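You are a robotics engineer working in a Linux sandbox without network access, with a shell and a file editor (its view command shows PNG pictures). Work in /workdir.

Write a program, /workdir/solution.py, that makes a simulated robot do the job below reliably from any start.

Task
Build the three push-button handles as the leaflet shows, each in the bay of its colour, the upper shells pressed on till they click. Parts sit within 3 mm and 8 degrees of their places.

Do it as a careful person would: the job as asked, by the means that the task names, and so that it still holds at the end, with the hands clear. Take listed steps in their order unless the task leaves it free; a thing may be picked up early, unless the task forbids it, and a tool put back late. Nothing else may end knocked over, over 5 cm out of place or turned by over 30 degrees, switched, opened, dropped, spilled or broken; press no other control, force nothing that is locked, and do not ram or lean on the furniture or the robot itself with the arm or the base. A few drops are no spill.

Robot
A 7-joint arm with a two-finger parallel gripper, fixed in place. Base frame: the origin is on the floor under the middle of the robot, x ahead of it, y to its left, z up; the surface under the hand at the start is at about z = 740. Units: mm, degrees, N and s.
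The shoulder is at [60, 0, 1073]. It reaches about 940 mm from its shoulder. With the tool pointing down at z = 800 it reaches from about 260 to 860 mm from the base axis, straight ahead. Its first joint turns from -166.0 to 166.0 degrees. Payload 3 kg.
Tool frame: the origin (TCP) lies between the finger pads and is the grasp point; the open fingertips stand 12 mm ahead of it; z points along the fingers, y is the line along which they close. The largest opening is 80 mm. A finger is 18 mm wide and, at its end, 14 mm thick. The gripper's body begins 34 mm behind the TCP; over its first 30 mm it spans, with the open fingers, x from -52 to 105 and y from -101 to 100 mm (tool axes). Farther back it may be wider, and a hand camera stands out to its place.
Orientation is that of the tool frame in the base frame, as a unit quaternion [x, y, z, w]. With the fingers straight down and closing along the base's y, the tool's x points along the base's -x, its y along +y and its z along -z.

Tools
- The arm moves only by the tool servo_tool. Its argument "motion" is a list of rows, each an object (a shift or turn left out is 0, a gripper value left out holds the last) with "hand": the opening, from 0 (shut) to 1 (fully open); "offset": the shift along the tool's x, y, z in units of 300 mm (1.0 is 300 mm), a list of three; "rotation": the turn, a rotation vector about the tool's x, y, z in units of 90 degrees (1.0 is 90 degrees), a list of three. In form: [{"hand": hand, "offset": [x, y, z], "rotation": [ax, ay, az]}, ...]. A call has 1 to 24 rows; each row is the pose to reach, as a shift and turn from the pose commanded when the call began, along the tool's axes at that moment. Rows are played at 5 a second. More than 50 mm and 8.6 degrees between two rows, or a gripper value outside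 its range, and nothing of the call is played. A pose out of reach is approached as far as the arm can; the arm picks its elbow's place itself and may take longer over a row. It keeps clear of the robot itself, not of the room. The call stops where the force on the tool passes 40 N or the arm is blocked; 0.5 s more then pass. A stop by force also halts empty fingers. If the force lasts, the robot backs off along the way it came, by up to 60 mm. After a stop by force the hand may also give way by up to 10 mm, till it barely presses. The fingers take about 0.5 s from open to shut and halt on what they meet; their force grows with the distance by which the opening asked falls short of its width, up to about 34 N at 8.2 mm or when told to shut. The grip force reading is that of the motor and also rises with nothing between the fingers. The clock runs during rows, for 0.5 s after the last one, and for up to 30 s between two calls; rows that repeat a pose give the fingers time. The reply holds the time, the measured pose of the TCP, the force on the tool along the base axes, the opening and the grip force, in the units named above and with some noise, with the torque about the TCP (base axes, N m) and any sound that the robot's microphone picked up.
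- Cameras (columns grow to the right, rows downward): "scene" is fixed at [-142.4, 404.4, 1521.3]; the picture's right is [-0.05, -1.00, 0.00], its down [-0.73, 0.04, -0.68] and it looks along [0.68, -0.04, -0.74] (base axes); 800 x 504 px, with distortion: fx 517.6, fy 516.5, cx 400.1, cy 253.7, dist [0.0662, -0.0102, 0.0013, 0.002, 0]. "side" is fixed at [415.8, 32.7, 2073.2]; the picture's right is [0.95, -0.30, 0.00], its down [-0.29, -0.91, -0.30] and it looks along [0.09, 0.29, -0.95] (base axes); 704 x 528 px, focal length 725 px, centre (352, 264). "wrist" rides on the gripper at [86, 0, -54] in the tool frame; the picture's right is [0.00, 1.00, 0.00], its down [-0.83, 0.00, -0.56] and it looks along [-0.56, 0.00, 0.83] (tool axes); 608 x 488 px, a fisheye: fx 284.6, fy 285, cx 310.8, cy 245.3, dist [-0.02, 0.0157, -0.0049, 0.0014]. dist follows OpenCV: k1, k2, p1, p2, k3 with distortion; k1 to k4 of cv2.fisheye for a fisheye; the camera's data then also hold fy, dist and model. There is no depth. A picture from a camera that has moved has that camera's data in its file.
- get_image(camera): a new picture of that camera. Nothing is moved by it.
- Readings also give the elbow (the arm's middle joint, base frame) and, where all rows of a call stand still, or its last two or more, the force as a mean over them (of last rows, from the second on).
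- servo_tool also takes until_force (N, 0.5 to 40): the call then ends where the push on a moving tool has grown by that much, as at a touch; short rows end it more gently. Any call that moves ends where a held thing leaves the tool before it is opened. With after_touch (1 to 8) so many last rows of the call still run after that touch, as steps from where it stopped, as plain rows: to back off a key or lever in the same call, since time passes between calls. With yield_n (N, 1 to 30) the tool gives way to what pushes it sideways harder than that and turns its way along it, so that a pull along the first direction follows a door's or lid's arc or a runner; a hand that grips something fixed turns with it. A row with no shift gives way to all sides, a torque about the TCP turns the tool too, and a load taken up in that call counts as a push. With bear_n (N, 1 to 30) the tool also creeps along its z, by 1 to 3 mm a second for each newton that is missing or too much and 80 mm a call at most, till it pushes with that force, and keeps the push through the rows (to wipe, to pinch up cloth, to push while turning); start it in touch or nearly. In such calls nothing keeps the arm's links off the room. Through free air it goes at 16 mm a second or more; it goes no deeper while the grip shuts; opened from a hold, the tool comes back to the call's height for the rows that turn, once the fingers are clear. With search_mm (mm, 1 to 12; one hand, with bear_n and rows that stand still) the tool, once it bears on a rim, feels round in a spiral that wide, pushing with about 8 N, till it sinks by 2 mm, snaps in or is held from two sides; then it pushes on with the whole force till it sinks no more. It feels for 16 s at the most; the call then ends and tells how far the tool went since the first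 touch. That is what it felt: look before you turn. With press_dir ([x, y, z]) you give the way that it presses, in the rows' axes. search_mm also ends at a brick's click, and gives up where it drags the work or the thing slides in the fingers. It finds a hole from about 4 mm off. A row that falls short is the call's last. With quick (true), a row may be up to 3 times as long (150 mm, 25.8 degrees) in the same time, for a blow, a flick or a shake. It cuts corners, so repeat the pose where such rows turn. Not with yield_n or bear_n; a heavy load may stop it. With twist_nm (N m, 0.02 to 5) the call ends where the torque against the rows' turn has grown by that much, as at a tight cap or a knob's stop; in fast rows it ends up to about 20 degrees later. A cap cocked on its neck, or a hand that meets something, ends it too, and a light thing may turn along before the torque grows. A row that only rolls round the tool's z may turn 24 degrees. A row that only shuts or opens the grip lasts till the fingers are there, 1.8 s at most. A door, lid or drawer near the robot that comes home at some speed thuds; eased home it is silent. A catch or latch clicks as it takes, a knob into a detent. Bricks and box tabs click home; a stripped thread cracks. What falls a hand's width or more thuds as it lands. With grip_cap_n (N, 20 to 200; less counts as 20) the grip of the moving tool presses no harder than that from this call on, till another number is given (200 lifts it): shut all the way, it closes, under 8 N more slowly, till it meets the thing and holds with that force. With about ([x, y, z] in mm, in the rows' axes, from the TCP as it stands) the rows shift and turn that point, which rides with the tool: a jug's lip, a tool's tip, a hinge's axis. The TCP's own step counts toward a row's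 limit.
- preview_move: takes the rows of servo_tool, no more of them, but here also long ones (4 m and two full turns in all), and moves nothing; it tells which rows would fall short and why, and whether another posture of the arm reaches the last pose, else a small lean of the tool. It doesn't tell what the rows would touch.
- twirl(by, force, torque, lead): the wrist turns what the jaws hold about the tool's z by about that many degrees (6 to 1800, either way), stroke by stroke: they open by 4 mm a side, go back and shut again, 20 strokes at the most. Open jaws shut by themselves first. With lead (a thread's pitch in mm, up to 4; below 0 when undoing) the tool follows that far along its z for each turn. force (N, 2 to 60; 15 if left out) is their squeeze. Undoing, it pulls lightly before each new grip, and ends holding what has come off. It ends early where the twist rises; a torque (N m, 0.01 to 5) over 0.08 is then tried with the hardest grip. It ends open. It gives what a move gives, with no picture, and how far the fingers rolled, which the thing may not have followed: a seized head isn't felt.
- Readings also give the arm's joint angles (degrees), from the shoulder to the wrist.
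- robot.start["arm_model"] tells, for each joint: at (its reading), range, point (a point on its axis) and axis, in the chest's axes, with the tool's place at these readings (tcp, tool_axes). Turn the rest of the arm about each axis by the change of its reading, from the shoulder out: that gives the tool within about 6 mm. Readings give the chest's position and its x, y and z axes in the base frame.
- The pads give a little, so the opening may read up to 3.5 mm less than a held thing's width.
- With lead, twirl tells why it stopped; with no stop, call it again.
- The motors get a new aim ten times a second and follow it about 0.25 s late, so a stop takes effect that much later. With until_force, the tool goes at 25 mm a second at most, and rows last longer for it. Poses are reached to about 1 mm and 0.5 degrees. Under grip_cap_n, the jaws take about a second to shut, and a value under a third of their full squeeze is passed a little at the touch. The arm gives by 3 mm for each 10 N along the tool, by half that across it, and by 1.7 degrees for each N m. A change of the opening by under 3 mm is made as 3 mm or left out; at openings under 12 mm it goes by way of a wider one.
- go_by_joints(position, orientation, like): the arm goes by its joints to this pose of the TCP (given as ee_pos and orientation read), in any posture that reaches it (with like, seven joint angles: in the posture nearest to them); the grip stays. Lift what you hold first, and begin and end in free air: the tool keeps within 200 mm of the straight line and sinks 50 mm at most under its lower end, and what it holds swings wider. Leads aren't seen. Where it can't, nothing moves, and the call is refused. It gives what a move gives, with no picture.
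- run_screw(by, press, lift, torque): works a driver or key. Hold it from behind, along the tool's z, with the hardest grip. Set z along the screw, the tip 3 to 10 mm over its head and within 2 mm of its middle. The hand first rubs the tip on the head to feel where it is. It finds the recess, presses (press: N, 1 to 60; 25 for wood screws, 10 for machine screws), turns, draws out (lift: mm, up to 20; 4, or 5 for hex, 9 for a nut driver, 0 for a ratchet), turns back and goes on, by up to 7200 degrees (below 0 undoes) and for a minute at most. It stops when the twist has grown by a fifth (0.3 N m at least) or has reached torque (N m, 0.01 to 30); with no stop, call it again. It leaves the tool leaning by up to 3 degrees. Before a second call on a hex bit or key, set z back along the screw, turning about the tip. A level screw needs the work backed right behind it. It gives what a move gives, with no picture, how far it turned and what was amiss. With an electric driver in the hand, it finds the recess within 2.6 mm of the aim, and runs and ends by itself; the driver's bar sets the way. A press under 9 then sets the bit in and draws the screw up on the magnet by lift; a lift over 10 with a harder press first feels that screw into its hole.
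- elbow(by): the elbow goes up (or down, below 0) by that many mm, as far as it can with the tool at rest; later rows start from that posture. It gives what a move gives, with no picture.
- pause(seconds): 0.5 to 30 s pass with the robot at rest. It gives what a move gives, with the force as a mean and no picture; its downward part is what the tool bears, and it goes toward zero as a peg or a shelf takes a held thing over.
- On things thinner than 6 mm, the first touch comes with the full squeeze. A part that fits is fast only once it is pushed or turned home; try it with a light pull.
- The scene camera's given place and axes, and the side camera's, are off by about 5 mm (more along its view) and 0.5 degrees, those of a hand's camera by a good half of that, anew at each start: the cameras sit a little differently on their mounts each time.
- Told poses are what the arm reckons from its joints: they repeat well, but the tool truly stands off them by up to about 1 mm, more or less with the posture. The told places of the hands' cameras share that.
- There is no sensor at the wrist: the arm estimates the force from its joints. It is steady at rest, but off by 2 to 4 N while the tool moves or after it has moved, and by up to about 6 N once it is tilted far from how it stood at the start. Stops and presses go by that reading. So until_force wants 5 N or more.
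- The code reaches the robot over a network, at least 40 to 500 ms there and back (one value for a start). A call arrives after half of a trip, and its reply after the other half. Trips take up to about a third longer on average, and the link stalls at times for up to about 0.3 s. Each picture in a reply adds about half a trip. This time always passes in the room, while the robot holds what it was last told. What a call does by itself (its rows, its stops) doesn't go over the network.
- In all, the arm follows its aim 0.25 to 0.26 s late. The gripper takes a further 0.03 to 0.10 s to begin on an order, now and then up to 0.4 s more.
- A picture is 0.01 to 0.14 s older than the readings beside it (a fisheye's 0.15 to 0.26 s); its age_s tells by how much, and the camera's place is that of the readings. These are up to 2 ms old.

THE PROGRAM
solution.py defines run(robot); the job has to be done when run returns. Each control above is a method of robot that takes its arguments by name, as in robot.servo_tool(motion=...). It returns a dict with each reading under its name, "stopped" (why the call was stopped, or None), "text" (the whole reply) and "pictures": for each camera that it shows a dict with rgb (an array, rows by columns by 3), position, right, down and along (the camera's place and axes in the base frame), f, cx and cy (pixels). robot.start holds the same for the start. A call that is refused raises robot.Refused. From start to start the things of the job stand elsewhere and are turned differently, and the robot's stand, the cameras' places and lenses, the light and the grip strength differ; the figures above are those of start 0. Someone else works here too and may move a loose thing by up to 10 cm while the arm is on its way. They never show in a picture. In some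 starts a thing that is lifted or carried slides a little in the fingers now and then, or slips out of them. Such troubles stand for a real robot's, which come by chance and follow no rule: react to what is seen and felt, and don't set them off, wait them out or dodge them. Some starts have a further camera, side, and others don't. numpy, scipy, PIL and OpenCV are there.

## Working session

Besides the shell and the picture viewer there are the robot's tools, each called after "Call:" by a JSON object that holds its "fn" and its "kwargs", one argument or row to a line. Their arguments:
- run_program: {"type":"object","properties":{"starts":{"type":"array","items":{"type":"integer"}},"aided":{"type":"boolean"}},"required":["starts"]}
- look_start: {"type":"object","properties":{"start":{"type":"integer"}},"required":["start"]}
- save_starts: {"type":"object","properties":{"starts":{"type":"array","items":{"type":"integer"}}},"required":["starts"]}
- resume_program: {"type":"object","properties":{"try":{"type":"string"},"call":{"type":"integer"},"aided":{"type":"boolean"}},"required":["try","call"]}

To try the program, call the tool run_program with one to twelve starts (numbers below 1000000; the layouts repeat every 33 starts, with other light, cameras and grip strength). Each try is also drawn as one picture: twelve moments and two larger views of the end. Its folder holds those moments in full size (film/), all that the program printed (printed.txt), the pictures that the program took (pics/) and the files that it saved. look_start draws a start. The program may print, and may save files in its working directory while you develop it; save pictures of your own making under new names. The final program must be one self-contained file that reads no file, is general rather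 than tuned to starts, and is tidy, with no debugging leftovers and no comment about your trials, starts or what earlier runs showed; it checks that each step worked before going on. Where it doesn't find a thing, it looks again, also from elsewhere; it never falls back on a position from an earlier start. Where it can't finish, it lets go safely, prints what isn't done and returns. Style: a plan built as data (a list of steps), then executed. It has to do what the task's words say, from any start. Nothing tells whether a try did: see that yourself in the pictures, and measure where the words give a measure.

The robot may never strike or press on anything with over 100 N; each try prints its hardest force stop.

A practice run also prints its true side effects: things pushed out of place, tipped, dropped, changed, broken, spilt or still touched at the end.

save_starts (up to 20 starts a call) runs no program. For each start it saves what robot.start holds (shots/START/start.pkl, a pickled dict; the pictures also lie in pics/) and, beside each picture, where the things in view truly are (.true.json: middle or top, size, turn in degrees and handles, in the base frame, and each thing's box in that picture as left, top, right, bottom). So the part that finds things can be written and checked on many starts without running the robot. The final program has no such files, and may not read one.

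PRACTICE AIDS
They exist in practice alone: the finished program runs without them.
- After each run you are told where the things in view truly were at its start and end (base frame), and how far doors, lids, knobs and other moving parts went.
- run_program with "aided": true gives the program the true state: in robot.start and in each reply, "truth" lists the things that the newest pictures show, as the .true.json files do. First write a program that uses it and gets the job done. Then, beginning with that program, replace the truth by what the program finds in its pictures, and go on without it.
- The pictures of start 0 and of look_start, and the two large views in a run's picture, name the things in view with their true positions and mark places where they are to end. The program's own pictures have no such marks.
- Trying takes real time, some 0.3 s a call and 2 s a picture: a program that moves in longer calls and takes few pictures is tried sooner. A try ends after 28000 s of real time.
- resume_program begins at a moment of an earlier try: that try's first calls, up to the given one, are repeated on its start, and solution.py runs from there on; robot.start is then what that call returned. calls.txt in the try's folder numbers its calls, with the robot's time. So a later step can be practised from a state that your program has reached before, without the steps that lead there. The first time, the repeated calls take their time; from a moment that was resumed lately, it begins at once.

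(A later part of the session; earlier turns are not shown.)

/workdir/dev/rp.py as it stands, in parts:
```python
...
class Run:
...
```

View /workdir/v/a.png

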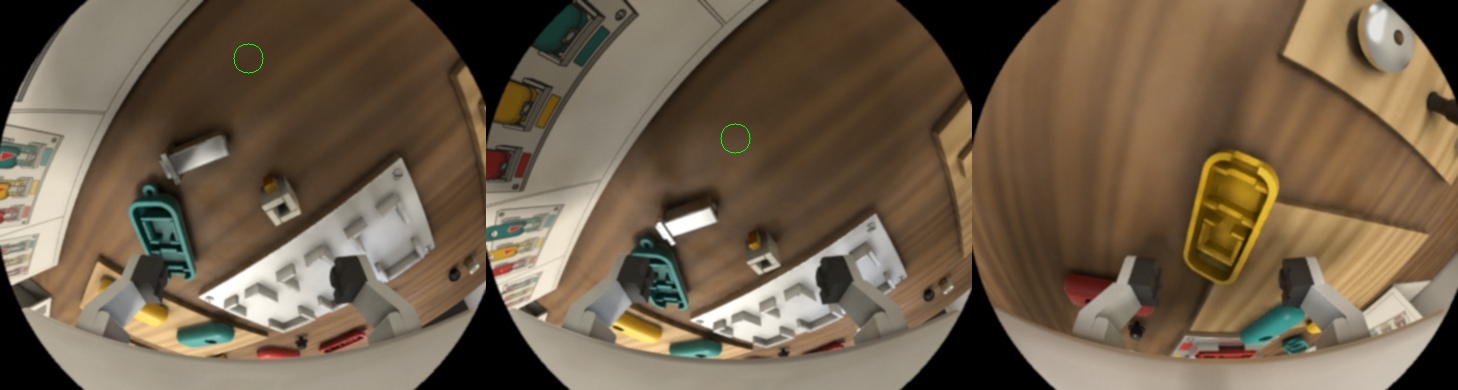

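Call:
{"fn": "run_program", "kwargs": {
  "starts": [1,2,3,4,6,8,11,13,14,26],
  "aided": true
}}

```text
start 1: the program ran to its end; ended at 1705 s after 1078 calls; force stops 0; side effects: none; picture: runs/017_start1/film.png
truly, at the start (base frame, mm): red lower shell middle [335.0, 661.0, 755.0], turned -16.0 degrees; metal shaft socket middle [618.0, 435.0, 760.0], turned 116.0 degrees; white catch middle [582.0, 334.0, 757.0], turned 119.0 degrees; black push button middle [749.0, 132.0, 750.0], turned 56.0 degrees; yellow lower shell middle [448.0, 349.0, 747.0], turned 6.0 degrees; metal shaft socket middle [620.0, 199.0, 757.0], turned 116.0 degrees; white catch middle [660.0, 519.0, 749.0], turned 76.0 degrees; black push button middle [709.0, 162.0, 750.0], turned 76.0 degrees; teal lower shell middle [468.0, 236.0, 747.0], turned -43.0 degrees; metal shaft socket middle [768.0, 412.0, 748.0], turned -133.0 degrees; white catch middle [577.0, 386.0, 757.0], turned -75.0 degrees; black push button middle [554.0, 440.0, 758.0], turned 96.0 degrees; red upper shell middle [203.0, 535.0, 749.0], turned -46.0 degrees; yellow upper shell middle [588.0, 535.0, 749.0], turned 128.0 degrees; teal upper shell middle [317.0, 498.0, 758.0], turned -20.0 degrees; shell board middle [338.0, 532.0, 744.0], turned -22.0 degrees
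truly, at the end (base frame, mm): red lower shell middle [500.0, 482.0, 755.0], turned -45.0 degrees; metal shaft socket middle [527.0, 421.0, 763.0], turned -44.0 degrees; white catch middle [591.0, 398.0, 760.0], turned -45.0 degrees; black push button middle [593.0, 400.0, 772.0], turned 150.0 degrees; yellow lower shell middle [544.0, 438.0, 755.0], turned -45.0 degrees; metal shaft socket middle [571.0, 376.0, 763.0], turned -45.0 degrees; white catch middle [504.0, 486.0, 760.0], turned -44.0 degrees; black push button middle [550.0, 444.0, 772.0], turned 31.0 degrees; teal lower shell middle [588.0, 394.0, 755.0], turned -45.0 degrees; metal shaft socket middle [483.0, 465.0, 763.0], turned -45.0 degrees; white catch middle [548.0, 442.0, 760.0], turned -45.0 degrees; black push button middle [505.0, 488.0, 772.0], turned -66.0 degrees; red upper shell middle [497.0, 479.0, 769.0], turned -45.0 degrees; yellow upper shell middle [541.0, 435.0, 769.0], turned -45.0 degrees; teal upper shell middle [585.0, 391.0, 769.0], turned -45.0 degrees; shell board middle [338.0, 532.0, 744.0], turned -22.0 degrees
fit the button in the yellow bay: the part slipped out of the fingers
fit the button in the yellow bay: the part is not where it was expected
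fit the button in the yellow bay: the part is not where it was expected
fit the button in the yellow bay: the part is not where it was expected
fit the button in the yellow bay: the part is not where it was expected
the red handle is done
the yellow handle is done
the teal handle is done

start 2: the program ran to its end; ended at 1366 s after 871 calls; force stops 0; side effects: none; picture: runs/017_start2/film.png
truly, at the start (base frame, mm): red lower shell middle [551.0, 639.0, 753.0], turned 36.0 degrees; metal shaft socket middle [712.0, 476.0, 748.0], turned 118.0 degrees; white catch middle [503.0, 132.0, 749.0], turned 116.0 degrees; black push button middle [814.0, 192.0, 750.0], turned 45.0 degrees; yellow lower shell middle [297.0, 583.0, 756.0], turned 114.0 degrees; metal shaft socket middle [851.0, 251.0, 748.0], turned -59.0 degrees; white catch middle [679.0, 345.0, 758.0], turned 77.0 degrees; black push button middle [615.0, 353.0, 748.0], turned -141.0 degrees; teal lower shell middle [493.0, 579.0, 756.0], turned 71.0 degrees; metal shaft socket middle [767.0, 137.0, 748.0], turned -148.0 degrees; white catch middle [671.0, 209.0, 758.0], turned 148.0 degrees; black push button middle [824.0, 369.0, 750.0], turned 127.0 degrees; red upper shell middle [496.0, 296.0, 749.0], turned -164.0 degrees; yellow upper shell middle [640.0, 520.0, 749.0], turned -97.0 degrees; teal upper shell middle [262.0, 455.0, 749.0], turned -38.0 degrees; button board middle [708.0, 273.0, 749.0], turned -45.0 degrees
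truly, at the end (base frame, mm): red lower shell middle [500.0, 482.0, 755.0], turned -45.0 degrees; metal shaft socket middle [482.0, 464.0, 763.0], turned -45.0 degrees; white catch middle [592.0, 398.0, 760.0], turned -45.0 degrees; black push button middle [594.0, 400.0, 772.0], turned 133.0 degrees; yellow lower shell middle [544.0, 438.0, 755.0], turned -45.0 degrees; metal shaft socket middle [570.0, 377.0, 763.0], turned -44.0 degrees; white catch middle [504.0, 485.0, 760.0], turned -45.0 degrees; black push button middle [550.0, 444.0, 772.0], turned -113.0 degrees; teal lower shell middle [587.0, 394.0, 755.0], turned -45.0 degrees; metal shaft socket middle [526.0, 421.0, 763.0], turned -45.0 degrees; white catch middle [548.0, 442.0, 760.0], turned -45.0 degrees; black push button middle [506.0, 488.0, 772.0], turned 140.0 degrees; red upper shell middle [497.0, 479.0, 769.0], turned -45.0 degrees; yellow upper shell middle [541.0, 435.0, 769.0], turned -46.0 degrees; teal upper shell middle [585.0, 391.0, 769.0], turned -45.0 degrees; shell board middle [423.0, 580.0, 744.0], turned -46.0 degrees
fit the lower in the red bay: the part is not where it was expected
fit the lower in the red bay: the hand met something on its way
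fit the catch in the yellow bay: the part slipped out of the fingers
the red handle is done
the yellow handle is done
the teal handle is done

start 3: the program ran to its end; ended at 1193 s after 769 calls; force stops 0; side effects: none; picture: runs/017_start3/film.png
truly, at the start (base frame, mm): red lower shell middle [474.0, 282.0, 747.0], turned -20.0 degrees; metal shaft socket middle [837.0, 344.0, 748.0], turned 142.0 degrees; white catch middle [800.0, 183.0, 758.0], turned 143.0 degrees; black push button middle [789.0, 250.0, 759.0], turned 99.0 degrees; yellow lower shell middle [451.0, 650.0, 753.0], turned -40.0 degrees; metal shaft socket middle [748.0, 195.0, 757.0], turned -77.0 degrees; white catch middle [755.0, 66.0, 748.0], turned 53.0 degrees; black push button middle [660.0, 238.0, 750.0], turned -69.0 degrees; teal lower shell middle [599.0, 583.0, 747.0], turned 59.0 degrees; metal shaft socket middle [912.0, 236.0, 748.0], turned -142.0 degrees; white catch middle [564.0, 305.0, 749.0], turned 102.0 degrees; black push button middle [568.0, 238.0, 750.0], turned 112.0 degrees; red upper shell middle [339.0, 422.0, 755.0], turned -46.0 degrees; yellow upper shell middle [471.0, 553.0, 758.0], turned -36.0 degrees; teal upper shell middle [700.0, 421.0, 749.0], turned -141.0 degrees; silver top cap middle [262.0, 636.0, 763.0], turned -45.0 degrees
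truly, at the end (base frame, mm): red lower shell middle [535.0, 446.0, 755.0], turned -45.0 degrees; metal shaft socket middle [562.0, 385.0, 763.0], turned -47.0 degrees; white catch middle [583.0, 407.0, 760.0], turned -45.0 degrees; black push button middle [629.0, 364.0, 772.0], turned 146.0 degrees; yellow lower shell middle [579.0, 402.0, 755.0], turned -45.0 degrees; metal shaft socket middle [519.0, 429.0, 763.0], turned -46.0 degrees; white catch middle [627.0, 362.0, 760.0], turned -45.0 degrees; black push button middle [585.0, 408.0, 772.0], turned -59.0 degrees; teal lower shell middle [623.0, 358.0, 755.0], turned -45.0 degrees; metal shaft socket middle [606.0, 341.0, 763.0], turned -44.0 degrees; white catch middle [539.0, 449.0, 760.0], turned -45.0 degrees; black push button middle [542.0, 451.0, 772.0], turned -49.0 degrees; red upper shell middle [533.0, 443.0, 769.0], turned -46.0 degrees; yellow upper shell middle [576.0, 400.0, 769.0], turned -45.0 degrees; teal upper shell middle [621.0, 356.0, 769.0], turned -45.0 degrees; shell board middle [393.0, 538.0, 744.0], turned -36.0 degrees
fit the lower in the teal bay: the part would not go in
fit the catch in the yellow bay: the part slipped out of the fingers
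the red handle is done
the yellow handle is done
the teal handle is done

start 4: the program ran to its end; ended at 1646 s after 1190 calls; force stops 0; side effects: none; picture: runs/017_start4/film.png
truly, at the start (base frame, mm): red lower shell middle [514.0, 38.0, 753.0], turned 71.0 degrees; metal shaft socket middle [526.0, -417.0, 748.0], turned 154.0 degrees; white catch middle [717.0, -166.0, 751.0], turned -63.0 degrees; black push button middle [614.0, -126.0, 758.0], turned 165.0 degrees; yellow lower shell middle [601.0, 99.0, 756.0], turned -18.0 degrees; metal shaft socket middle [572.0, -251.0, 753.0], turned -29.0 degrees; white catch middle [656.0, -187.0, 757.0], turned 164.0 degrees; black push button middle [554.0, -484.0, 750.0], turned -143.0 degrees; teal lower shell middle [682.0, 7.0, 756.0], turned -21.0 degrees; metal shaft socket middle [574.0, -433.0, 748.0], turned -81.0 degrees; white catch middle [749.0, -226.0, 749.0], turned 173.0 degrees; black push button middle [648.0, -271.0, 759.0], turned 174.0 degrees; red upper shell middle [786.0, -151.0, 749.0], turned 9.0 degrees; yellow upper shell middle [495.0, -146.0, 749.0], turned -159.0 degrees; teal upper shell middle [468.0, 154.0, 749.0], turned -131.0 degrees; silver top cap middle [585.0, 265.0, 763.0], turned -90.0 degrees
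truly, at the end (base frame, mm): red lower shell middle [644.0, -63.0, 755.0], turned -90.0 degrees; metal shaft socket middle [620.0, -187.0, 763.0], turned -91.0 degrees; white catch middle [649.0, -125.0, 760.0], turned -91.0 degrees; black push button middle [653.0, -64.0, 772.0], turned -56.0 degrees; yellow lower shell middle [644.0, -125.0, 755.0], turned -90.0 degrees; metal shaft socket middle [619.0, -64.0, 763.0], turned -90.0 degrees; white catch middle [650.0, -63.0, 760.0], turned -90.0 degrees; black push button middle [652.0, -188.0, 772.0], turned -58.0 degrees; teal lower shell middle [644.0, -187.0, 755.0], turned -90.0 degrees; metal shaft socket middle [619.0, -125.0, 763.0], turned -90.0 degrees; white catch middle [650.0, -187.0, 760.0], turned -90.0 degrees; black push button middle [652.0, -125.0, 772.0], turned 174.0 degrees; red upper shell middle [640.0, -63.0, 769.0], turned -90.0 degrees; yellow upper shell middle [640.0, -125.0, 769.0], turned -90.0 degrees; teal upper shell middle [640.0, -187.0, 769.0], turned -90.0 degrees; shell board middle [643.0, 85.0, 744.0], turned -88.0 degrees
fit the button in the red bay: the part is not where it was expected
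put on and press the red upper shell: the part is not where it was expected
put on and press the red upper shell: the part is not to be seen
put on and press the red upper shell: the part is not to be seen
put on and press the red upper shell: the hand met something on its way
the red handle is done
the yellow handle is done
the teal handle is done

start 6: the program ran to its end; ended at 1692 s after 1185 calls; force stops 0; side effects: none; picture: runs/017_start6/film.png
truly, at the start (base frame, mm): red lower shell middle [611.0, 90.0, 756.0], turned 84.0 degrees; metal shaft socket middle [734.0, -14.0, 748.0], turned -135.0 degrees; white catch middle [772.0, -329.0, 749.0], turned -9.0 degrees; black push button middle [622.0, -68.0, 758.0], turned -89.0 degrees; yellow lower shell middle [615.0, 222.0, 756.0], turned 126.0 degrees; metal shaft socket middle [740.0, -107.0, 748.0], turned 95.0 degrees; white catch middle [624.0, -21.0, 757.0], turned -101.0 degrees; black push button middle [586.0, -189.0, 750.0], turned 8.0 degrees; teal lower shell middle [498.0, 179.0, 753.0], turned 126.0 degrees; metal shaft socket middle [583.0, -376.0, 757.0], turned 171.0 degrees; white catch middle [643.0, -146.0, 757.0], turned -53.0 degrees; black push button middle [652.0, -310.0, 759.0], turned 61.0 degrees; red upper shell middle [705.0, 121.0, 758.0], turned 6.0 degrees; yellow upper shell middle [509.0, -95.0, 749.0], turned -74.0 degrees; teal upper shell middle [881.0, 127.0, 749.0], turned 171.0 degrees; shell board middle [626.0, 143.0, 744.0], turned -89.0 degrees
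truly, at the end (base frame, mm): red lower shell middle [644.0, -13.0, 755.0], turned -90.0 degrees; metal shaft socket middle [620.0, -75.0, 763.0], turned -89.0 degrees; white catch middle [650.0, -13.0, 760.0], turned -90.0 degrees; black push button middle [652.0, -75.0, 772.0], turned -93.0 degrees; yellow lower shell middle [644.0, -75.0, 755.0], turned -90.0 degrees; metal shaft socket middle [620.0, -13.0, 763.0], turned -89.0 degrees; white catch middle [649.0, -75.0, 760.0], turned -91.0 degrees; black push button middle [652.0, -13.0, 772.0], turned 5.0 degrees; teal lower shell middle [644.0, -137.0, 755.0], turned -90.0 degrees; metal shaft socket middle [619.0, -137.0, 763.0], turned -90.0 degrees; white catch middle [650.0, -137.0, 760.0], turned -90.0 degrees; black push button middle [653.0, -136.0, 772.0], turned 68.0 degrees; red upper shell middle [640.0, -13.0, 769.0], turned -90.0 degrees; yellow upper shell middle [640.0, -75.0, 769.0], turned -90.0 degrees; teal upper shell middle [640.0, -137.0, 769.0], turned -90.0 degrees; shell board middle [626.0, 143.0, 744.0], turned -89.0 degrees
put on and press the teal upper shell: the part is not where it was expected
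put on and press the teal upper shell: the part is not to be seen
put on and press the teal upper shell: the hand met something on its way up
put on and press the teal upper shell: the part is not to be seen
put on and press the teal upper shell: the part is not where it was expected
the red handle is done
the yellow handle is done
the teal handle is done

start 8: the program ran to its end; ended at 1066 s after 678 calls; force stops 1, the hardest at 40 N; side effects: none; picture: runs/017_start8/film.png
truly, at the start (base frame, mm): red lower shell middle [561.0, 524.0, 752.0], turned -125.0 degrees; metal shaft socket middle [778.0, 216.0, 752.0], turned 45.0 degrees; white catch middle [766.0, 338.0, 758.0], turned 62.0 degrees; black push button middle [624.0, 473.0, 750.0], turned -69.0 degrees; yellow lower shell middle [490.0, 318.0, 747.0], turned -111.0 degrees; metal shaft socket middle [595.0, 328.0, 751.0], turned 0.0 degrees; white catch middle [668.0, 501.0, 749.0], turned 129.0 degrees; black push button middle [716.0, 220.0, 759.0], turned 83.0 degrees; teal lower shell middle [483.0, 639.0, 756.0], turned -14.0 degrees; metal shaft socket middle [642.0, 408.0, 756.0], turned 4.0 degrees; white catch middle [623.0, 113.0, 749.0], turned 129.0 degrees; black push button middle [829.0, 224.0, 750.0], turned -129.0 degrees; red upper shell middle [352.0, 354.0, 749.0], turned 127.0 degrees; yellow upper shell middle [432.0, 499.0, 753.0], turned -48.0 degrees; teal upper shell middle [411.0, 733.0, 753.0], turned 112.0 degrees
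truly, at the end (base frame, mm): red lower shell middle [500.0, 481.0, 755.0], turned -45.0 degrees; metal shaft socket middle [483.0, 464.0, 763.0], turned -46.0 degrees; white catch middle [548.0, 441.0, 760.0], turned -45.0 degrees; black push button middle [506.0, 487.0, 772.0], turned 124.0 degrees; yellow lower shell middle [544.0, 437.0, 755.0], turned -45.0 degrees; metal shaft socket middle [570.0, 377.0, 763.0], turned -44.0 degrees; white catch middle [504.0, 485.0, 760.0], turned -45.0 degrees; black push button middle [550.0, 443.0, 772.0], turned 56.0 degrees; teal lower shell middle [587.0, 394.0, 755.0], turned -45.0 degrees; metal shaft socket middle [527.0, 421.0, 763.0], turned -44.0 degrees; white catch middle [591.0, 398.0, 760.0], turned -45.0 degrees; black push button middle [593.0, 400.0, 772.0], turned -56.0 degrees; red upper shell middle [497.0, 478.0, 769.0], turned -46.0 degrees; yellow upper shell middle [541.0, 435.0, 769.0], turned -45.0 degrees; teal upper shell middle [585.0, 392.0, 769.0], turned -45.0 degrees; shell board middle [386.0, 573.0, 744.0], turned -55.0 degrees
fit the lower in the teal bay: the part is not where it was expected
put on and press the teal upper shell: the part is not where it was expected
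the red handle is done
the yellow handle is done
the teal handle is done

start 11: the program ran to its end; ended at 2311 s after 1464 calls; force stops 0; side effects: none; picture: runs/017_start11/film.png
truly, at the start (base frame, mm): red lower shell middle [599.0, 104.0, 756.0], turned 118.0 degrees; metal shaft socket middle [509.0, -428.0, 748.0], turned -56.0 degrees; white catch middle [480.0, -52.0, 749.0], turned -22.0 degrees; black push button middle [798.0, -383.0, 750.0], turned 119.0 degrees; yellow lower shell middle [778.0, -91.0, 747.0], turned -167.0 degrees; metal shaft socket middle [660.0, -161.0, 763.0], turned 128.0 degrees; white catch middle [622.0, -307.0, 758.0], turned -48.0 degrees; black push button middle [682.0, -463.0, 750.0], turned -170.0 degrees; teal lower shell middle [794.0, 22.0, 747.0], turned -176.0 degrees; metal shaft socket middle [612.0, -438.0, 753.0], turned -176.0 degrees; white catch middle [743.0, -187.0, 749.0], turned 16.0 degrees; black push button middle [557.0, -44.0, 750.0], turned 16.0 degrees; red upper shell middle [549.0, -160.0, 751.0], turned 114.0 degrees; yellow upper shell middle [640.0, -65.0, 757.0], turned -180.0 degrees; teal upper shell middle [647.0, 185.0, 753.0], turned 96.0 degrees
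truly, at the end (base frame, mm): red lower shell middle [644.0, -63.0, 755.0], turned -90.0 degrees; metal shaft socket middle [620.0, -63.0, 763.0], turned -90.0 degrees; white catch middle [650.0, -64.0, 760.0], turned -90.0 degrees; black push button middle [652.0, -64.0, 772.0], turned 134.0 degrees; yellow lower shell middle [644.0, -125.0, 755.0], turned -90.0 degrees; metal shaft socket middle [619.0, -187.0, 763.0], turned 177.0 degrees; white catch middle [649.0, -187.0, 760.0], turned -90.0 degrees; black push button middle [652.0, -187.0, 772.0], turned -79.0 degrees; teal lower shell middle [644.0, -187.0, 755.0], turned -90.0 degrees; metal shaft socket middle [620.0, -125.0, 763.0], turned -91.0 degrees; white catch middle [650.0, -125.0, 760.0], turned -90.0 degrees; black push button middle [653.0, -125.0, 772.0], turned -12.0 degrees; red upper shell middle [640.0, -63.0, 769.0], turned -90.0 degrees; yellow upper shell middle [640.0, -125.0, 769.0], turned -90.0 degrees; teal upper shell middle [640.0, -187.0, 769.0], turned -90.0 degrees; shell board middle [650.0, 90.0, 744.0], turned -90.0 degrees
fit the lower in the teal bay: the part is not where it was expected
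fit the lower in the teal bay: the hand met something on its way
fit the socket in the teal bay: the part is not to be seen
fit the socket in the teal bay: the part is not to be seen
fit the socket in the teal bay: the part is not to be seen
the red handle is done
the yellow handle is done
the teal handle is done

start 13: the program ran to its end; ended at 1070 s after 665 calls; force stops 0; side effects: none; picture: runs/017_start13/film.png
truly, at the start (base frame, mm): red lower shell middle [493.0, -25.0, 747.0], turned -178.0 degrees; metal shaft socket middle [623.0, -429.0, 748.0], turned 55.0 degrees; white catch middle [387.0, -284.0, 749.0], turned -87.0 degrees; black push button middle [542.0, -188.0, 750.0], turned 113.0 degrees; yellow lower shell middle [611.0, 40.0, 756.0], turned -59.0 degrees; metal shaft socket middle [560.0, -102.0, 748.0], turned -45.0 degrees; white catch middle [804.0, -50.0, 749.0], turned -77.0 degrees; black push button middle [685.0, -172.0, 758.0], turned -14.0 degrees; teal lower shell middle [730.0, -71.0, 752.0], turned 117.0 degrees; metal shaft socket middle [708.0, -137.0, 752.0], turned -95.0 degrees; white catch middle [490.0, -98.0, 749.0], turned -29.0 degrees; black push button middle [783.0, -247.0, 750.0], turned 60.0 degrees; red upper shell middle [700.0, 118.0, 758.0], turned 88.0 degrees; yellow upper shell middle [774.0, 13.0, 749.0], turned -65.0 degrees; teal upper shell middle [758.0, 205.0, 758.0], turned 77.0 degrees; silver top cap middle [585.0, 315.0, 763.0], turned -90.0 degrees
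truly, at the end (base frame, mm): red lower shell middle [644.0, -13.0, 755.0], turned -90.0 degrees; metal shaft socket middle [620.0, -138.0, 763.0], turned -90.0 degrees; white catch middle [649.0, -137.0, 760.0], turned -90.0 degrees; black push button middle [652.0, -75.0, 772.0], turned 115.0 degrees; yellow lower shell middle [644.0, -75.0, 755.0], turned -90.0 degrees; metal shaft socket middle [620.0, -13.0, 763.0], turned -90.0 degrees; white catch middle [649.0, -76.0, 760.0], turned -90.0 degrees; black push button middle [653.0, -137.0, 772.0], turned -32.0 degrees; teal lower shell middle [644.0, -137.0, 755.0], turned -90.0 degrees; metal shaft socket middle [620.0, -76.0, 763.0], turned -91.0 degrees; white catch middle [650.0, -13.0, 760.0], turned -90.0 degrees; black push button middle [652.0, -13.0, 772.0], turned 56.0 degrees; red upper shell middle [640.0, -13.0, 769.0], turned -90.0 degrees; yellow upper shell middle [640.0, -75.0, 769.0], turned -90.0 degrees; teal upper shell middle [640.0, -137.0, 769.0], turned -90.0 degrees; button board middle [650.0, -290.0, 749.0], turned -90.0 degrees
fit the lower in the teal bay: the part would not go in
fit the socket in the yellow bay: the part is not where it was expected
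the red handle is done
the yellow handle is done
the teal handle is done

start 14: the program ran to its end; ended at 1000 s after 663 calls; force stops 0; side effects: none; picture: runs/017_start14/film.png
truly, at the start (base frame, mm): red lower shell middle [563.0, 16.0, 755.0], turned 149.0 degrees; metal shaft socket middle [646.0, -124.0, 756.0], turned -52.0 degrees; white catch middle [543.0, -82.0, 749.0], turned 64.0 degrees; black push button middle [597.0, -389.0, 759.0], turned -8.0 degrees; yellow lower shell middle [591.0, 136.0, 756.0], turned 136.0 degrees; metal shaft socket middle [716.0, -187.0, 748.0], turned 170.0 degrees; white catch middle [810.0, -403.0, 749.0], turned -69.0 degrees; black push button middle [618.0, -304.0, 759.0], turned -132.0 degrees; teal lower shell middle [418.0, -46.0, 747.0], turned -8.0 degrees; metal shaft socket middle [625.0, -218.0, 756.0], turned 143.0 degrees; white catch middle [498.0, -463.0, 749.0], turned 128.0 degrees; black push button middle [807.0, -266.0, 750.0], turned -95.0 degrees; red upper shell middle [703.0, 85.0, 758.0], turned 3.0 degrees; yellow upper shell middle [769.0, -92.0, 749.0], turned 170.0 degrees; teal upper shell middle [737.0, 179.0, 758.0], turned -51.0 degrees; shell board middle [649.0, 110.0, 744.0], turned -89.0 degrees
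truly, at the end (base frame, mm): red lower shell middle [644.0, -63.0, 755.0], turned -90.0 degrees; metal shaft socket middle [620.0, -187.0, 763.0], turned -90.0 degrees; white catch middle [649.0, -63.0, 760.0], turned -90.0 degrees; black push button middle [653.0, -187.0, 772.0], turned -13.0 degrees; yellow lower shell middle [644.0, -125.0, 755.0], turned -90.0 degrees; metal shaft socket middle [620.0, -64.0, 763.0], turned -91.0 degrees; white catch middle [650.0, -187.0, 760.0], turned -90.0 degrees; black push button middle [652.0, -63.0, 772.0], turned 57.0 degrees; teal lower shell middle [644.0, -187.0, 755.0], turned -90.0 degrees; metal shaft socket middle [619.0, -125.0, 763.0], turned -89.0 degrees; white catch middle [650.0, -125.0, 760.0], turned -92.0 degrees; black push button middle [652.0, -125.0, 772.0], turned -101.0 degrees; red upper shell middle [640.0, -63.0, 769.0], turned -90.0 degrees; yellow upper shell middle [640.0, -125.0, 769.0], turned -90.0 degrees; teal upper shell middle [640.0, -187.0, 769.0], turned -90.0 degrees; button board middle [650.0, -340.0, 749.0], turned -90.0 degrees
fit the socket in the red bay: the part slipped out of the fingers
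the red handle is done
the yellow handle is done
the teal handle is done

start 26: the program ran to its end; ended at 1845 s after 952 calls; force stops 0; side effects: none; picture: runs/017_start26/film.png
truly, at the start (base frame, mm): red lower shell middle [374.0, 566.0, 756.0], turned -24.0 degrees; metal shaft socket middle [812.0, 230.0, 755.0], turned 58.0 degrees; white catch middle [892.0, 246.0, 749.0], turned 176.0 degrees; black push button middle [524.0, 307.0, 749.0], turned 134.0 degrees; yellow lower shell middle [653.0, 476.0, 747.0], turned 158.0 degrees; metal shaft socket middle [798.0, 364.0, 753.0], turned 4.0 degrees; white catch middle [664.0, 157.0, 748.0], turned 63.0 degrees; black push button middle [472.0, 286.0, 750.0], turned -156.0 degrees; teal lower shell middle [534.0, 249.0, 747.0], turned -15.0 degrees; metal shaft socket middle [661.0, 390.0, 760.0], turned -50.0 degrees; white catch middle [692.0, 424.0, 749.0], turned 133.0 degrees; black push button middle [685.0, 107.0, 750.0], turned 168.0 degrees; red upper shell middle [465.0, 383.0, 751.0], turned 80.0 degrees; yellow upper shell middle [535.0, 629.0, 758.0], turned 85.0 degrees; teal upper shell middle [506.0, 738.0, 752.0], turned -54.0 degrees; button board middle [735.0, 262.0, 749.0], turned -44.0 degrees
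truly, at the end (base frame, mm): red lower shell middle [535.0, 446.0, 755.0], turned -45.0 degrees; metal shaft socket middle [606.0, 341.0, 763.0], turned -45.0 degrees; white catch middle [627.0, 362.0, 760.0], turned -45.0 degrees; black push button middle [541.0, 452.0, 772.0], turned -169.0 degrees; yellow lower shell middle [579.0, 402.0, 755.0], turned -45.0 degrees; metal shaft socket middle [562.0, 386.0, 763.0], turned -43.0 degrees; white catch middle [583.0, 406.0, 760.0], turned -44.0 degrees; black push button middle [585.0, 408.0, 772.0], turned -139.0 degrees; teal lower shell middle [623.0, 358.0, 755.0], turned -45.0 degrees; metal shaft socket middle [518.0, 430.0, 763.0], turned -130.0 degrees; white catch middle [539.0, 450.0, 760.0], turned -45.0 degrees; black push button middle [629.0, 364.0, 772.0], turned -179.0 degrees; red upper shell middle [532.0, 444.0, 769.0], turned -45.0 degrees; yellow upper shell middle [576.0, 400.0, 769.0], turned -45.0 degrees; teal upper shell middle [620.0, 355.0, 769.0], turned -45.0 degrees; button board middle [735.0, 262.0, 749.0], turned -44.0 degrees
clear the jig: no free way for the hand
clear the jig: no free way for the hand
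clear the jig: no free way for the hand
clear the jig: the part is not where it was expected
clear the jig: the part slipped out of the fingers
the red handle is done
the yellow handle is done
the teal handle is done
```

```bash
cd /workdir; sort -k3 -n /tmp/mem.log | head -2; pkill -f 'seq 1 400'; for s in 2 4 6 11; do echo "== $s"; grep -B4 "hand met" runs/017_start$s/trace.txt | cut -c1-200; done; grep -h "40 N" runs/017_start8/trace.txt -B3 -A2| cut -c1-200
```

```text
05:55:06 MemAvailable: 773876 kB 3.16 404196 396824 340040
05:54:06 MemAvailable: 796568 kB 3.65 403500 392860 339372
== 2
[220] identify POOR red lower mid [475.  456.5 774.4] r -1234 e 0.10/0.13 p -0.60 b 0  yaw -130.3 tilt 90.0 views [217, 220] (0.8s)
[226] identify POOR red lower mid [513.5 336.8 757.1] r -930 e 0.05/0.06 p -0.79 b 0  yaw 49.2 tilt 90.0 views [223, 226] (0.6s)
[226] search known 14 missing [('red', 'lower')] (9.7s)
[245]     go_by_joints stop: the held thing left the tool [] z 114.9 F [0.8, 3.8, 1.6] gap 44.0
[245] STUCK the hand met something on its way
== 4
[974] STUCK the part is not to be seen
[975] ===== put on and press the red upper shell t=1374
[1007]     pause stop: None ['heard: thud'] z 113.0 F [-0.7, -3.6, 0.2] gap 43.6
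[1009]     go_by_joints stop: the held thing left the tool [] z 112.9 F [-0.6, -3.7, 0.1] gap 43.6
[1009] STUCK the hand met something on its way
== 6
[943] identify POOR teal upper mid [792.6 -85.6 766.8] r -607 e 0.07/0.12 p -0.20 b 0  yaw 10.3 tilt 31.6 views [940, 931, 925, 943] (0.9s)
[943] identify POOR teal upper mid [856.4 198.1 767.8] r -256 e 0.12/0.12 p -0.08 b 0  yaw 71.3 tilt 38.0 views [922, 928, 916] (0.5s)
[949] identify POOR teal upper mid [791.5 267.  756.9] r -1022 e 0.03/0.04 p -0.81 b 0  yaw 98.3 tilt 90.0 views [946, 949] (0.6s)
[950]     servo_tool stop: stopped in row 1: the held thing left the tool [] z 78.4 F [1.2, 0.5, 1.9] gap 43.8
[950] STUCK the hand met something on its way up
== 11
[469] identify POOR None button mid [ 924.2 -439.3  748.6] r -51 e 0.23/0.23 p -0.98 b 0  yaw 42.7 tilt 47.0 views [436] (0.3s)
[469] identify POOR None button mid [889.7 187.2 749.8] r -100 e 0.21/0.11 p -0.91 b 0  yaw -74.0 tilt 107.0 views [424, 430] (0.6s)
[475] identify CLEAR None button mid [557.1 -44.  749.8] r 298 e 0.71/0.52 p 0.33 b 0  yaw 105.6 tilt 0.0 views [472, 475] (1.2s)
[476]     go_by_joints stop: the held thing left the tool [] z 57.9 F [-3.8, -0.6, 1.1] gap 44.0
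[476] STUCK the hand met something on its way
[424] choose_grasp button direct True firm True w 14 open 24 lean 0 roll -0 yaw -118 tip [ 0.   0.  12.5] (3.3s)
[431] identify CLEAR None button mid [715.8 220.6 759.7] r 433 e 0.71/0.60 p 0.76 b 0  yaw 123.0 tilt 0.0 views [427, 431] (0.4s)
[431] choose_grasp button direct True firm True w 14 open 24 lean 0 roll 0 yaw -117 tip [ 0.   0.  12.5] (3.5s)
[435]     servo_tool stop: stopped in row 3: the force on the tool passed its limit at 40 N (the  [] z 29.9 F [1.3, 0.3, 4.0] gap 12.2
[436] take gap 12.2 (0.1s)
[439] see_hold button True moved [-0.69  0.25 -0.02] rot [-0.11  1.89  0.01] agree 0.52 gap 12.2 (0.1s)
```

```bash
cd /workdir; grep -n "===== put on and press the red" -A8 runs/017_start4/trace.txt | head -14 | cut -c1-200;  grep -n "===== put on and press the teal" -A6 runs/017_start6/trace.txt | head -8 | cut -c1-200; grep -n "===== fit the lower in the red" -A6 runs/017_start2/trace.txt | head -8 | cut -c1-200; grep -n "===== fit the lower in the teal" -A6 runs/017_start11/trace.txt | head -8 | cut -c1-200; cd dev; python3 -c "
from rp import *
r=Run('017_start4'); print(r.log[81][2].keys()); t=[l[2]['truth'] for l in r.log[1:] if l[2].get('truth')][5]; print(t[0])"
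```

```text
214:[574] ===== put on and press the red upper shell t=846
215-[574] choose_grasp upper direct False firm False w 34 open 78 lean 0 roll -0 yaw 151 tip [-0.    0.   -0.25] (0.5s)
216-[581] identify CLEAR red upper mid [ 786.  -151.4  749.4] r 2731 e 0.83/0.82 p 1.01 b 0  yaw 99.0 tilt 0.0 views [577, 581] (1.0s)
217-[581] choose_grasp upper direct False firm False w 34 open 78 lean 0 roll -0 yaw 151 tip [-0.    0.   -0.25] (0.4s)
218-[586] take gap 70.0 (0.1s)
219-[592] let_go upper at [-184.45 -150.08   -5.26] yaw 150.5 tilt 0.1 F [0.7, -5.2, 1.2] (0.0s)
220-[593] choose_grasp upper direct True firm True w 34 open 44 lean 0 roll 0 yaw 150 tip [-0.    0.    0.75] (0.5s)
221-[600] identify POOR red upper mid [ 462.8 -276.6  757.3] r -843 e 0.12/0.14 p -0.17 b 0  yaw 88.6 tilt 90.0 views [596, 600] (0.5s)
222-[614] identify POOR red upper mid [ 562.4 -152.1  767. ] r -1026 e 0.11/0.10 p -0.45 b 0  yaw 68.6 tilt 31.2 views [611, 614, 608, 605] (1.0s)
--
240:[711] ===== put on and press the red upper shell t=1022
241-[765] identify POOR red upper mid [804.3 -92.2 768. ] r -334 e 0.26/0.40 p -0.34 b 0  yaw 157.8 tilt 32.0 views [759, 747, 753, 750] (0.9s)
242-[765] identify POOR red upper mid [ 793.2 -149.8  758.2] r -519 e 0.14/0.11 p -0.06 b 0  yaw -53.3 tilt 90.0 views [762, 753, 747, 765] (0.9s)
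243-[765] identify POOR red upper mid [819.8 226.2 761. ] r -29 e 0.32/0.28 p 0.03 b 0  yaw -142.2 tilt 14.5 views [744, 747, 741] (0.6s)
217:[573] ===== put on and press the teal upper shell t=852
218-[573] choose_grasp upper direct False firm False w 34 open 80 lean 20 roll 0 yaw -47 tip [ 0.34 -0.    2.81] (0.2s)
219-[580] identify CLEAR teal upper mid [880.8 127.1 748.5] r 3171 e 0.82/0.80 p 1.01 b 0  yaw -99.0 tilt 0.0 views [576, 580] (1.0s)
220-[580] choose_grasp upper direct False firm False w 34 open 80 lean 20 roll 0 yaw -47 tip [ 0.34 -0.    2.81] (0.2s)
221-[585] take gap 69.7 (0.1s)
222-[591] let_go upper at [-155.    -89.7    -5.45] yaw -59.8 tilt 0.1 F [-0.4, 0.0, 0.7] (0.0s)
223-[592] choose_grasp upper direct True firm True w 34 open 44 lean 0 roll -0 yaw -60 tip [-0.    0.    0.75] (0.4s)
--
31:[109] ===== fit the lower in the red bay t=193
32-[109] choose_grasp NONE (0.4s)
33-[115] identify CLEAR red lower mid [551.4 639.2 753.1] r 2370 e 0.65/0.53 p 0.96 b 0  yaw 125.9 tilt 37.7 views [112, 115] (0.8s)
34-[115] choose_grasp NONE (0.3s)
35-[115] choose_grasp NONE (0.3s)
36-[119]     servo_tool stop: stopped in row 6: touch [] z 33.1 F [1.2, 0.0, 0.2] gap 0.0
37-[127] identify POOR red lower mid [580.4 627.4 748.4] r 1088 e 0.31/0.34 p 0.66 b 0  yaw -63.0 tilt 14.0 views [124, 127] (2.5s)
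--
72:[218] ===== fit the lower in the teal bay t=330
73-[218] choose_grasp lower direct False firm False w 34 open 79 lean 10 roll 0 yaw 146 tip [0.69 0.   7.31] (0.3s)
74-[225] identify CLEAR teal lower mid [794.3  22.5 747.3] r 3470 e 0.75/0.67 p 0.89 b 0  yaw -86.1 tilt 0.0 views [221, 225] (1.1s)
75-[225] choose_grasp lower direct False firm False w 34 open 79 lean 10 roll 0 yaw 146 tip [0.69 0.   7.31] (0.4s)
76-[230] take gap 69.9 (0.1s)
77-[236] let_go lower at [-247.67 -268.45   -8.1 ] yaw -30.0 tilt 0.1 F [0.1, 0.3, 5.0] (0.0s)
78-[237] choose_grasp lower direct True firm True w 34 open 44 lean 0 roll 0 yaw 150 tip [0.   0.   4.25] (0.7s)
--
dict_keys(['stopped', 'text', 'taken', 'truth', 'pictures'])
{'name': 'red lower shell', 'centre': [514.0, 38.0, 753.0], 'size': [34.0, 85.0, 15.0], 'yaw': 71.0, 'tilt': 10, 'foot_top_z': [737.0, 768.0]}
```

```bash
cd /workdir; sed -n '31,62p' runs/017_start2/trace.txt | cut -c1-180; echo; grep -n "===== fit the button in the yellow" runs/017_start1/trace.txt | head -1
```

```text
[109] ===== fit the lower in the red bay t=193
[109] choose_grasp NONE (0.4s)
[115] identify CLEAR red lower mid [551.4 639.2 753.1] r 2370 e 0.65/0.53 p 0.96 b 0  yaw 125.9 tilt 37.7 views [112, 115] (0.8s)
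[115] choose_grasp NONE (0.3s)
[115] choose_grasp NONE (0.3s)
[119]     servo_tool stop: stopped in row 6: touch [] z 33.1 F [1.2, 0.0, 0.2] gap 0.0
[127] identify POOR red lower mid [580.4 627.4 748.4] r 1088 e 0.31/0.34 p 0.66 b 0  yaw -63.0 tilt 14.0 views [124, 127] (2.5s)
[139] identify fair red lower mid [576.1 638.8 747.7] r 1205 e 0.45/0.49 p 0.85 b 0  yaw 117.5 tilt 0.0 views [136, 130] (1.6s)
[145] identify CLEAR red lower mid [575.1 641.5 747.3] r 2628 e 0.64/0.81 p 0.97 b 0  yaw 117.1 tilt 5.1 views [142, 145] (1.3s)
[145] search known 15 missing [] (4.1s)
[145] lose lower at [571.52 605.56 738.7 ] (4.9s)
[145] STUCK the part is not where it was expected
[146] ===== fit the lower in the red bay t=259
[146] choose_grasp NONE (0.7s)
[152] identify CLEAR red lower mid [574.5 641.2 747.1] r 4179 e 0.81/0.76 p 0.97 b 0  yaw 117.1 tilt 0.0 views [149, 152] (1.3s)
[152] choose_grasp NONE (0.8s)
[152] choose_grasp NONE (0.8s)
[158]     servo_tool stop: stopped in row 5: touch [] z 20.5 F [1.0, -1.1, -0.5] gap 0.0
[168] identify CLEAR red lower mid [603.7 604.4 747.5] r 2887 e 0.53/0.54 p 0.94 b 0  yaw -61.7 tilt 0.0 views [163, 168] (1.6s)
[168] drag lower lean 15 by [  8.68 -49.24   0.  ] went [ 29.21 -36.79   0.42] (2.6s)
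[168] choose_grasp lower direct False firm False w 34 open 79 lean 20 roll -0 yaw -114 tip [-0.68  0.    9.37] (0.3s)
[177] identify CLEAR red lower mid [601.1 610.7 748.4] r 2250 e 0.58/0.46 p 0.94 b 0  yaw 118.4 tilt 12.1 views [171, 177] (1.1s)
[177] choose_grasp lower direct False firm False w 34 open 77 lean 10 roll -0 yaw -111 tip [0.69 0.   7.31] (0.3s)
[182] take gap 69.4 (0.1s)
[185]     servo_tool stop: stopped in row 7: touch [] z 11.8 F [0.9, 0.2, 1.5] gap 69.4
[186] let_go lower at [-173.61   74.85   -7.54] yaw 15.3 tilt 0.2 F [1.0, 0.1, 1.2] (0.0s)
[187] choose_grasp lower direct True firm True w 34 open 44 lean 0 roll -0 yaw -120 tip [0.   0.   4.25] (0.7s)
[194] identify POOR red lower mid [373.1 375.  757. ] r -605 e 0.15/0.16 p -0.01 b 0  yaw -51.1 tilt 90.0 views [190, 194] (0.8s)
[208] identify POOR red lower mid [509.1 345.  764.2] r -1260 e 0.08/0.08 p -0.59 b 0  yaw 7.0 tilt 31.9 views [208, 205, 199, 202] (1.4s)
[208] identify POOR red lower mid [398.  473.3 756.7] r -1104 e 0.12/0.17 p -0.37 b 0  yaw -78.2 tilt 90.0 views [205, 208, 202] (1.3s)
[208] identify POOR red lower mid [472.8 466.2 765.1] r -1213 e 0.09/0.08 p -0.61 b 0  yaw -120.1 tilt 90.0 views [208, 205, 199] (1.1s)
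[214] identify POOR red lower mid [402.5 483.6 766.2] r -1500 e 0.12/0.17 p -0.42 b 0  yaw 161.2 tilt 90.0 views [211, 214] (0.8s)

174:[466] ===== fit the button in the yellow bay t=730
```

```bash
cd /workdir; awk '/===== fit the button in the yellow/{p=1} /===== fit the button in the teal/{p=0} p' runs/017_start1/trace.txt | grep -v "POOR.*r -" | cut -c1-180 | head -70
```

```text
[466] ===== fit the button in the yellow bay t=730
[466] choose_grasp button direct True firm True w 14 open 24 lean 0 roll 0 yaw -178 tip [ 0.   0.  12.5] (1.9s)
[473] identify CLEAR None button mid [709.3 160.2 750.6] r 313 e 0.63/0.43 p 0.48 b 0  yaw -46.7 tilt 0.0 views [469, 473] (0.4s)
[473] choose_grasp button direct True firm True w 14 open 24 lean 0 roll 0 yaw 178 tip [ 0.   0.  12.5] (1.6s)
[478] take gap 12.5 (0.1s)
[479]     go_by_joints stop: the held thing left the tool [] z 60.0 F [-2.0, 3.4, 0.9] gap 0.0
[479] let_go button at [ 11.56 -25.4   35.13] yaw -3.8 tilt 0.5 F [-2.0, 3.4, 0.9] (0.0s)
[493] identify fair None button mid [623.8 346.5 749.6] r 91 e 0.45/0.46 p 0.38 b 0  yaw -55.5 tilt 107.0 views [484, 487] (1.5s)
[493] identify POOR None catch mid [591.1 400.5 761.4] r 2 e 0.29/0.18 p -0.05 b 0  yaw -46.1 tilt 0.0 views [493, 484, 490, 487] (3.9s)
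[501] identify fair None button mid [624.  347.2 749.1] r 92 e 0.57/0.55 p -0.06 b 0  yaw -71.8 tilt 107.0 views [496, 501] (1.5s)
[501] search known 15 missing [] (17.5s)
[501] lose button at [567.4 423.2 750. ] (18.3s)
[501] STUCK the part slipped out of the fingers
[502] ===== fit the button in the yellow bay t=797
[502] choose_grasp button direct False firm True w 19 open 29 lean 27 roll -0 yaw -62 tip [0.46 0.   6.12] (0.2s)
[511] identify POOR None button mid [623.7 346.7 749.4] r 55 e 0.55/0.61 p -0.10 b 0  yaw -64.6 tilt 107.0 views [505, 511] (0.3s)
[525] identify fair None button mid [623.7 346.6 749.5] r 129 e 0.50/0.51 p 0.25 b 0  yaw -50.2 tilt 107.0 views [516, 519, 522] (2.1s)
[531] identify POOR None button mid [624.1 347.3 748.4] r 80 e 0.56/0.54 p -0.05 b 0  yaw -71.6 tilt 107.9 views [528, 531] (1.2s)
[543] search known 14 missing [(None, 'button')] (19.8s)
[567] identify POOR None button mid [507.2 484.  763.6] r 1 e 0.19/0.00 p -0.61 b 0  yaw -93.9 tilt 131.8 views [564, 567] (1.4s)
[567] search known 14 missing [(None, 'button')] (15.7s)
[579] search known 14 missing [(None, 'button')] (5.1s)
[633] identify CLEAR red upper mid [204.5 534.7 749. ] r 1298 e 0.73/0.71 p 1.01 b 0  yaw 43.8 tilt 0.0 views [582, 585] (0.5s)
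[633] identify CLEAR yellow upper mid [589.5 533.6 749.1] r 3203 e 0.86/0.84 p 0.96 b 0  yaw -141.8 tilt 0.0 views [627, 633, 615, 618] (1.1s)
[633] identify CLEAR teal upper mid [318.1 496.  757.6] r 2791 e 0.76/0.74 p 0.91 b 0  yaw 69.8 tilt 0.0 views [606, 609, 585, 582] (1.1s)
[633] identify CLEAR None button mid [623.7 346.7 749.2] r 259 e 0.54/0.29 p 0.38 b 0  yaw -38.8 tilt 107.0 views [633, 621, 600, 603] (2.2s)
[633] identify CLEAR None button mid [748.3 129.7 750.2] r 192 e 0.59/0.41 p 0.49 b 0  yaw 139.6 tilt 0.0 views [597, 600, 591] (1.4s)
[641] identify fair None button mid [623.9 347.3 748.8] r 93 e 0.56/0.54 p -0.07 b 0  yaw -77.1 tilt 107.0 views [636, 641] (0.8s)
[641] search known 15 missing [] (48.4s)
[641] lose button at [624.01 347.18 749.13] (97.9s)
[641] STUCK the part is not where it was expected
[696] identify CLEAR red upper mid [204.5 534.8 749.2] r 1301 e 0.74/0.73 p 1.01 b 0  yaw 43.9 tilt 0.0 views [645, 648] (0.5s)
[696] identify CLEAR yellow upper mid [589.5 533.6 748.9] r 3208 e 0.86/0.83 p 0.95 b 0  yaw -141.8 tilt 0.0 views [690, 696, 678, 681] (1.1s)
[696] identify CLEAR teal upper mid [318.2 496.1 757.6] r 2789 e 0.76/0.73 p 0.91 b 0  yaw 69.8 tilt 0.0 views [669, 672, 648, 645] (1.1s)
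[696] identify CLEAR None button mid [623.7 346.7 749.2] r 268 e 0.54/0.35 p 0.39 b 0  yaw -57.0 tilt 107.0 views [696, 684, 663, 666] (2.4s)
[696] identify CLEAR None button mid [748.9 129.6 749.6] r 185 e 0.61/0.46 p 0.52 b 0  yaw 2.8 tilt 7.4 views [660, 663, 654] (1.4s)
[704] identify fair None button mid [624.  347.4 748.9] r 99 e 0.57/0.56 p -0.07 b 0  yaw -54.5 tilt 107.0 views [699, 704] (1.1s)
[704] search known 15 missing [] (49.4s)
[704] ===== fit the button in the yellow bay t=1130
[704] choose_grasp button direct False firm True w 19 open 29 lean 27 roll 0 yaw -62 tip [0.46 0.   6.12] (0.2s)
[713] identify POOR None button mid [623.9 347.  749.4] r 57 e 0.54/0.60 p -0.09 b 0  yaw -45.1 tilt 107.0 views [707, 713] (0.4s)
[727] identify fair None button mid [623.7 346.9 749.4] r 143 e 0.53/0.50 p 0.23 b 0  yaw -81.0 tilt 107.0 views [718, 721, 724] (1.5s)
[735] identify fair None button mid [624.  347.1 748.9] r 91 e 0.56/0.54 p -0.04 b 0  yaw -68.7 tilt 107.0 views [730, 735] (1.1s)
[735] search known 15 missing [] (13.5s)
[735] lose button at [623.96 347.45 748.86] (14.3s)
[735] STUCK the part is not where it was expected
[736] ===== fit the button in the yellow bay t=1184
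[736] choose_grasp button direct False firm True w 19 open 29 lean 27 roll 0 yaw -62 tip [0.46 0.   6.12] (0.2s)
[745] identify POOR None button mid [623.8 346.7 749.2] r 59 e 0.53/0.59 p -0.06 b 0  yaw -73.4 tilt 107.0 views [739, 745] (0.3s)
[759] identify fair None button mid [623.7 346.7 749.5] r 149 e 0.50/0.48 p 0.29 b 0  yaw -44.0 tilt 107.0 views [750, 753, 756] (1.9s)
[767] identify fair None button mid [624.  347.2 749. ] r 93 e 0.56/0.53 p -0.05 b 0  yaw -73.3 tilt 107.0 views [762, 767] (1.1s)
[767] search known 15 missing [] (12.7s)
[767] lose button at [623.97 347.14 748.89] (13.5s)
[767] STUCK the part is not where it was expected
[822] identify CLEAR red upper mid [204.5 534.7 749. ] r 1299 e 0.74/0.72 p 1.01 b 0  yaw 43.8 tilt 0.0 views [771, 774] (0.5s)
[822] identify CLEAR yellow upper mid [589.4 533.6 749.1] r 3197 e 0.86/0.84 p 0.95 b 0  yaw -141.8 tilt 0.0 views [816, 822, 804, 807] (1.0s)
[822] identify CLEAR teal upper mid [318.1 496.2 757.8] r 2781 e 0.76/0.74 p 0.90 b 0  yaw 69.8 tilt 0.0 views [795, 798, 774, 771] (1.0s)
[822] identify CLEAR None button mid [623.7 346.6 749.3] r 280 e 0.55/0.39 p 0.40 b 0  yaw -69.8 tilt 107.0 views [822, 810, 789, 792] (2.2s)
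[822] identify CLEAR None button mid [748.4 129.8 750.3] r 184 e 0.58/0.41 p 0.50 b 0  yaw 168.3 tilt 0.0 views [786, 789, 780] (1.3s)
[830] identify fair None button mid [623.9 347.2 748.9] r 98 e 0.56/0.55 p -0.03 b 0  yaw -67.1 tilt 107.0 views [825, 830] (1.1s)
[830] search known 15 missing [] (41.7s)
[830] ===== fit the button in the yellow bay t=1336
[830] choose_grasp button direct False firm True w 19 open 29 lean 27 roll -0 yaw -62 tip [0.46 0.   6.12] (0.2s)
[839] identify POOR None button mid [623.8 346.6 749.4] r 62 e 0.54/0.59 p -0.06 b 0  yaw -50.3 tilt 107.0 views [833, 839] (0.4s)
[853] identify fair None button mid [623.7 346.8 749.5] r 145 e 0.53/0.49 p 0.27 b 0  yaw -85.7 tilt 107.0 views [844, 847, 850] (1.4s)
[861] identify fair None button mid [624.  347.1 748.3] r 94 e 0.58/0.55 p -0.06 b 0  yaw -61.4 tilt 107.7 views [856, 861] (1.1s)
[861] search known 15 missing [] (12.7s)
[861] lose button at [623.95 347.18 748.86] (13.5s)
[861] STUCK the part is not where it was expected
[862] ===== fit the button in the yellow bay t=1389
```

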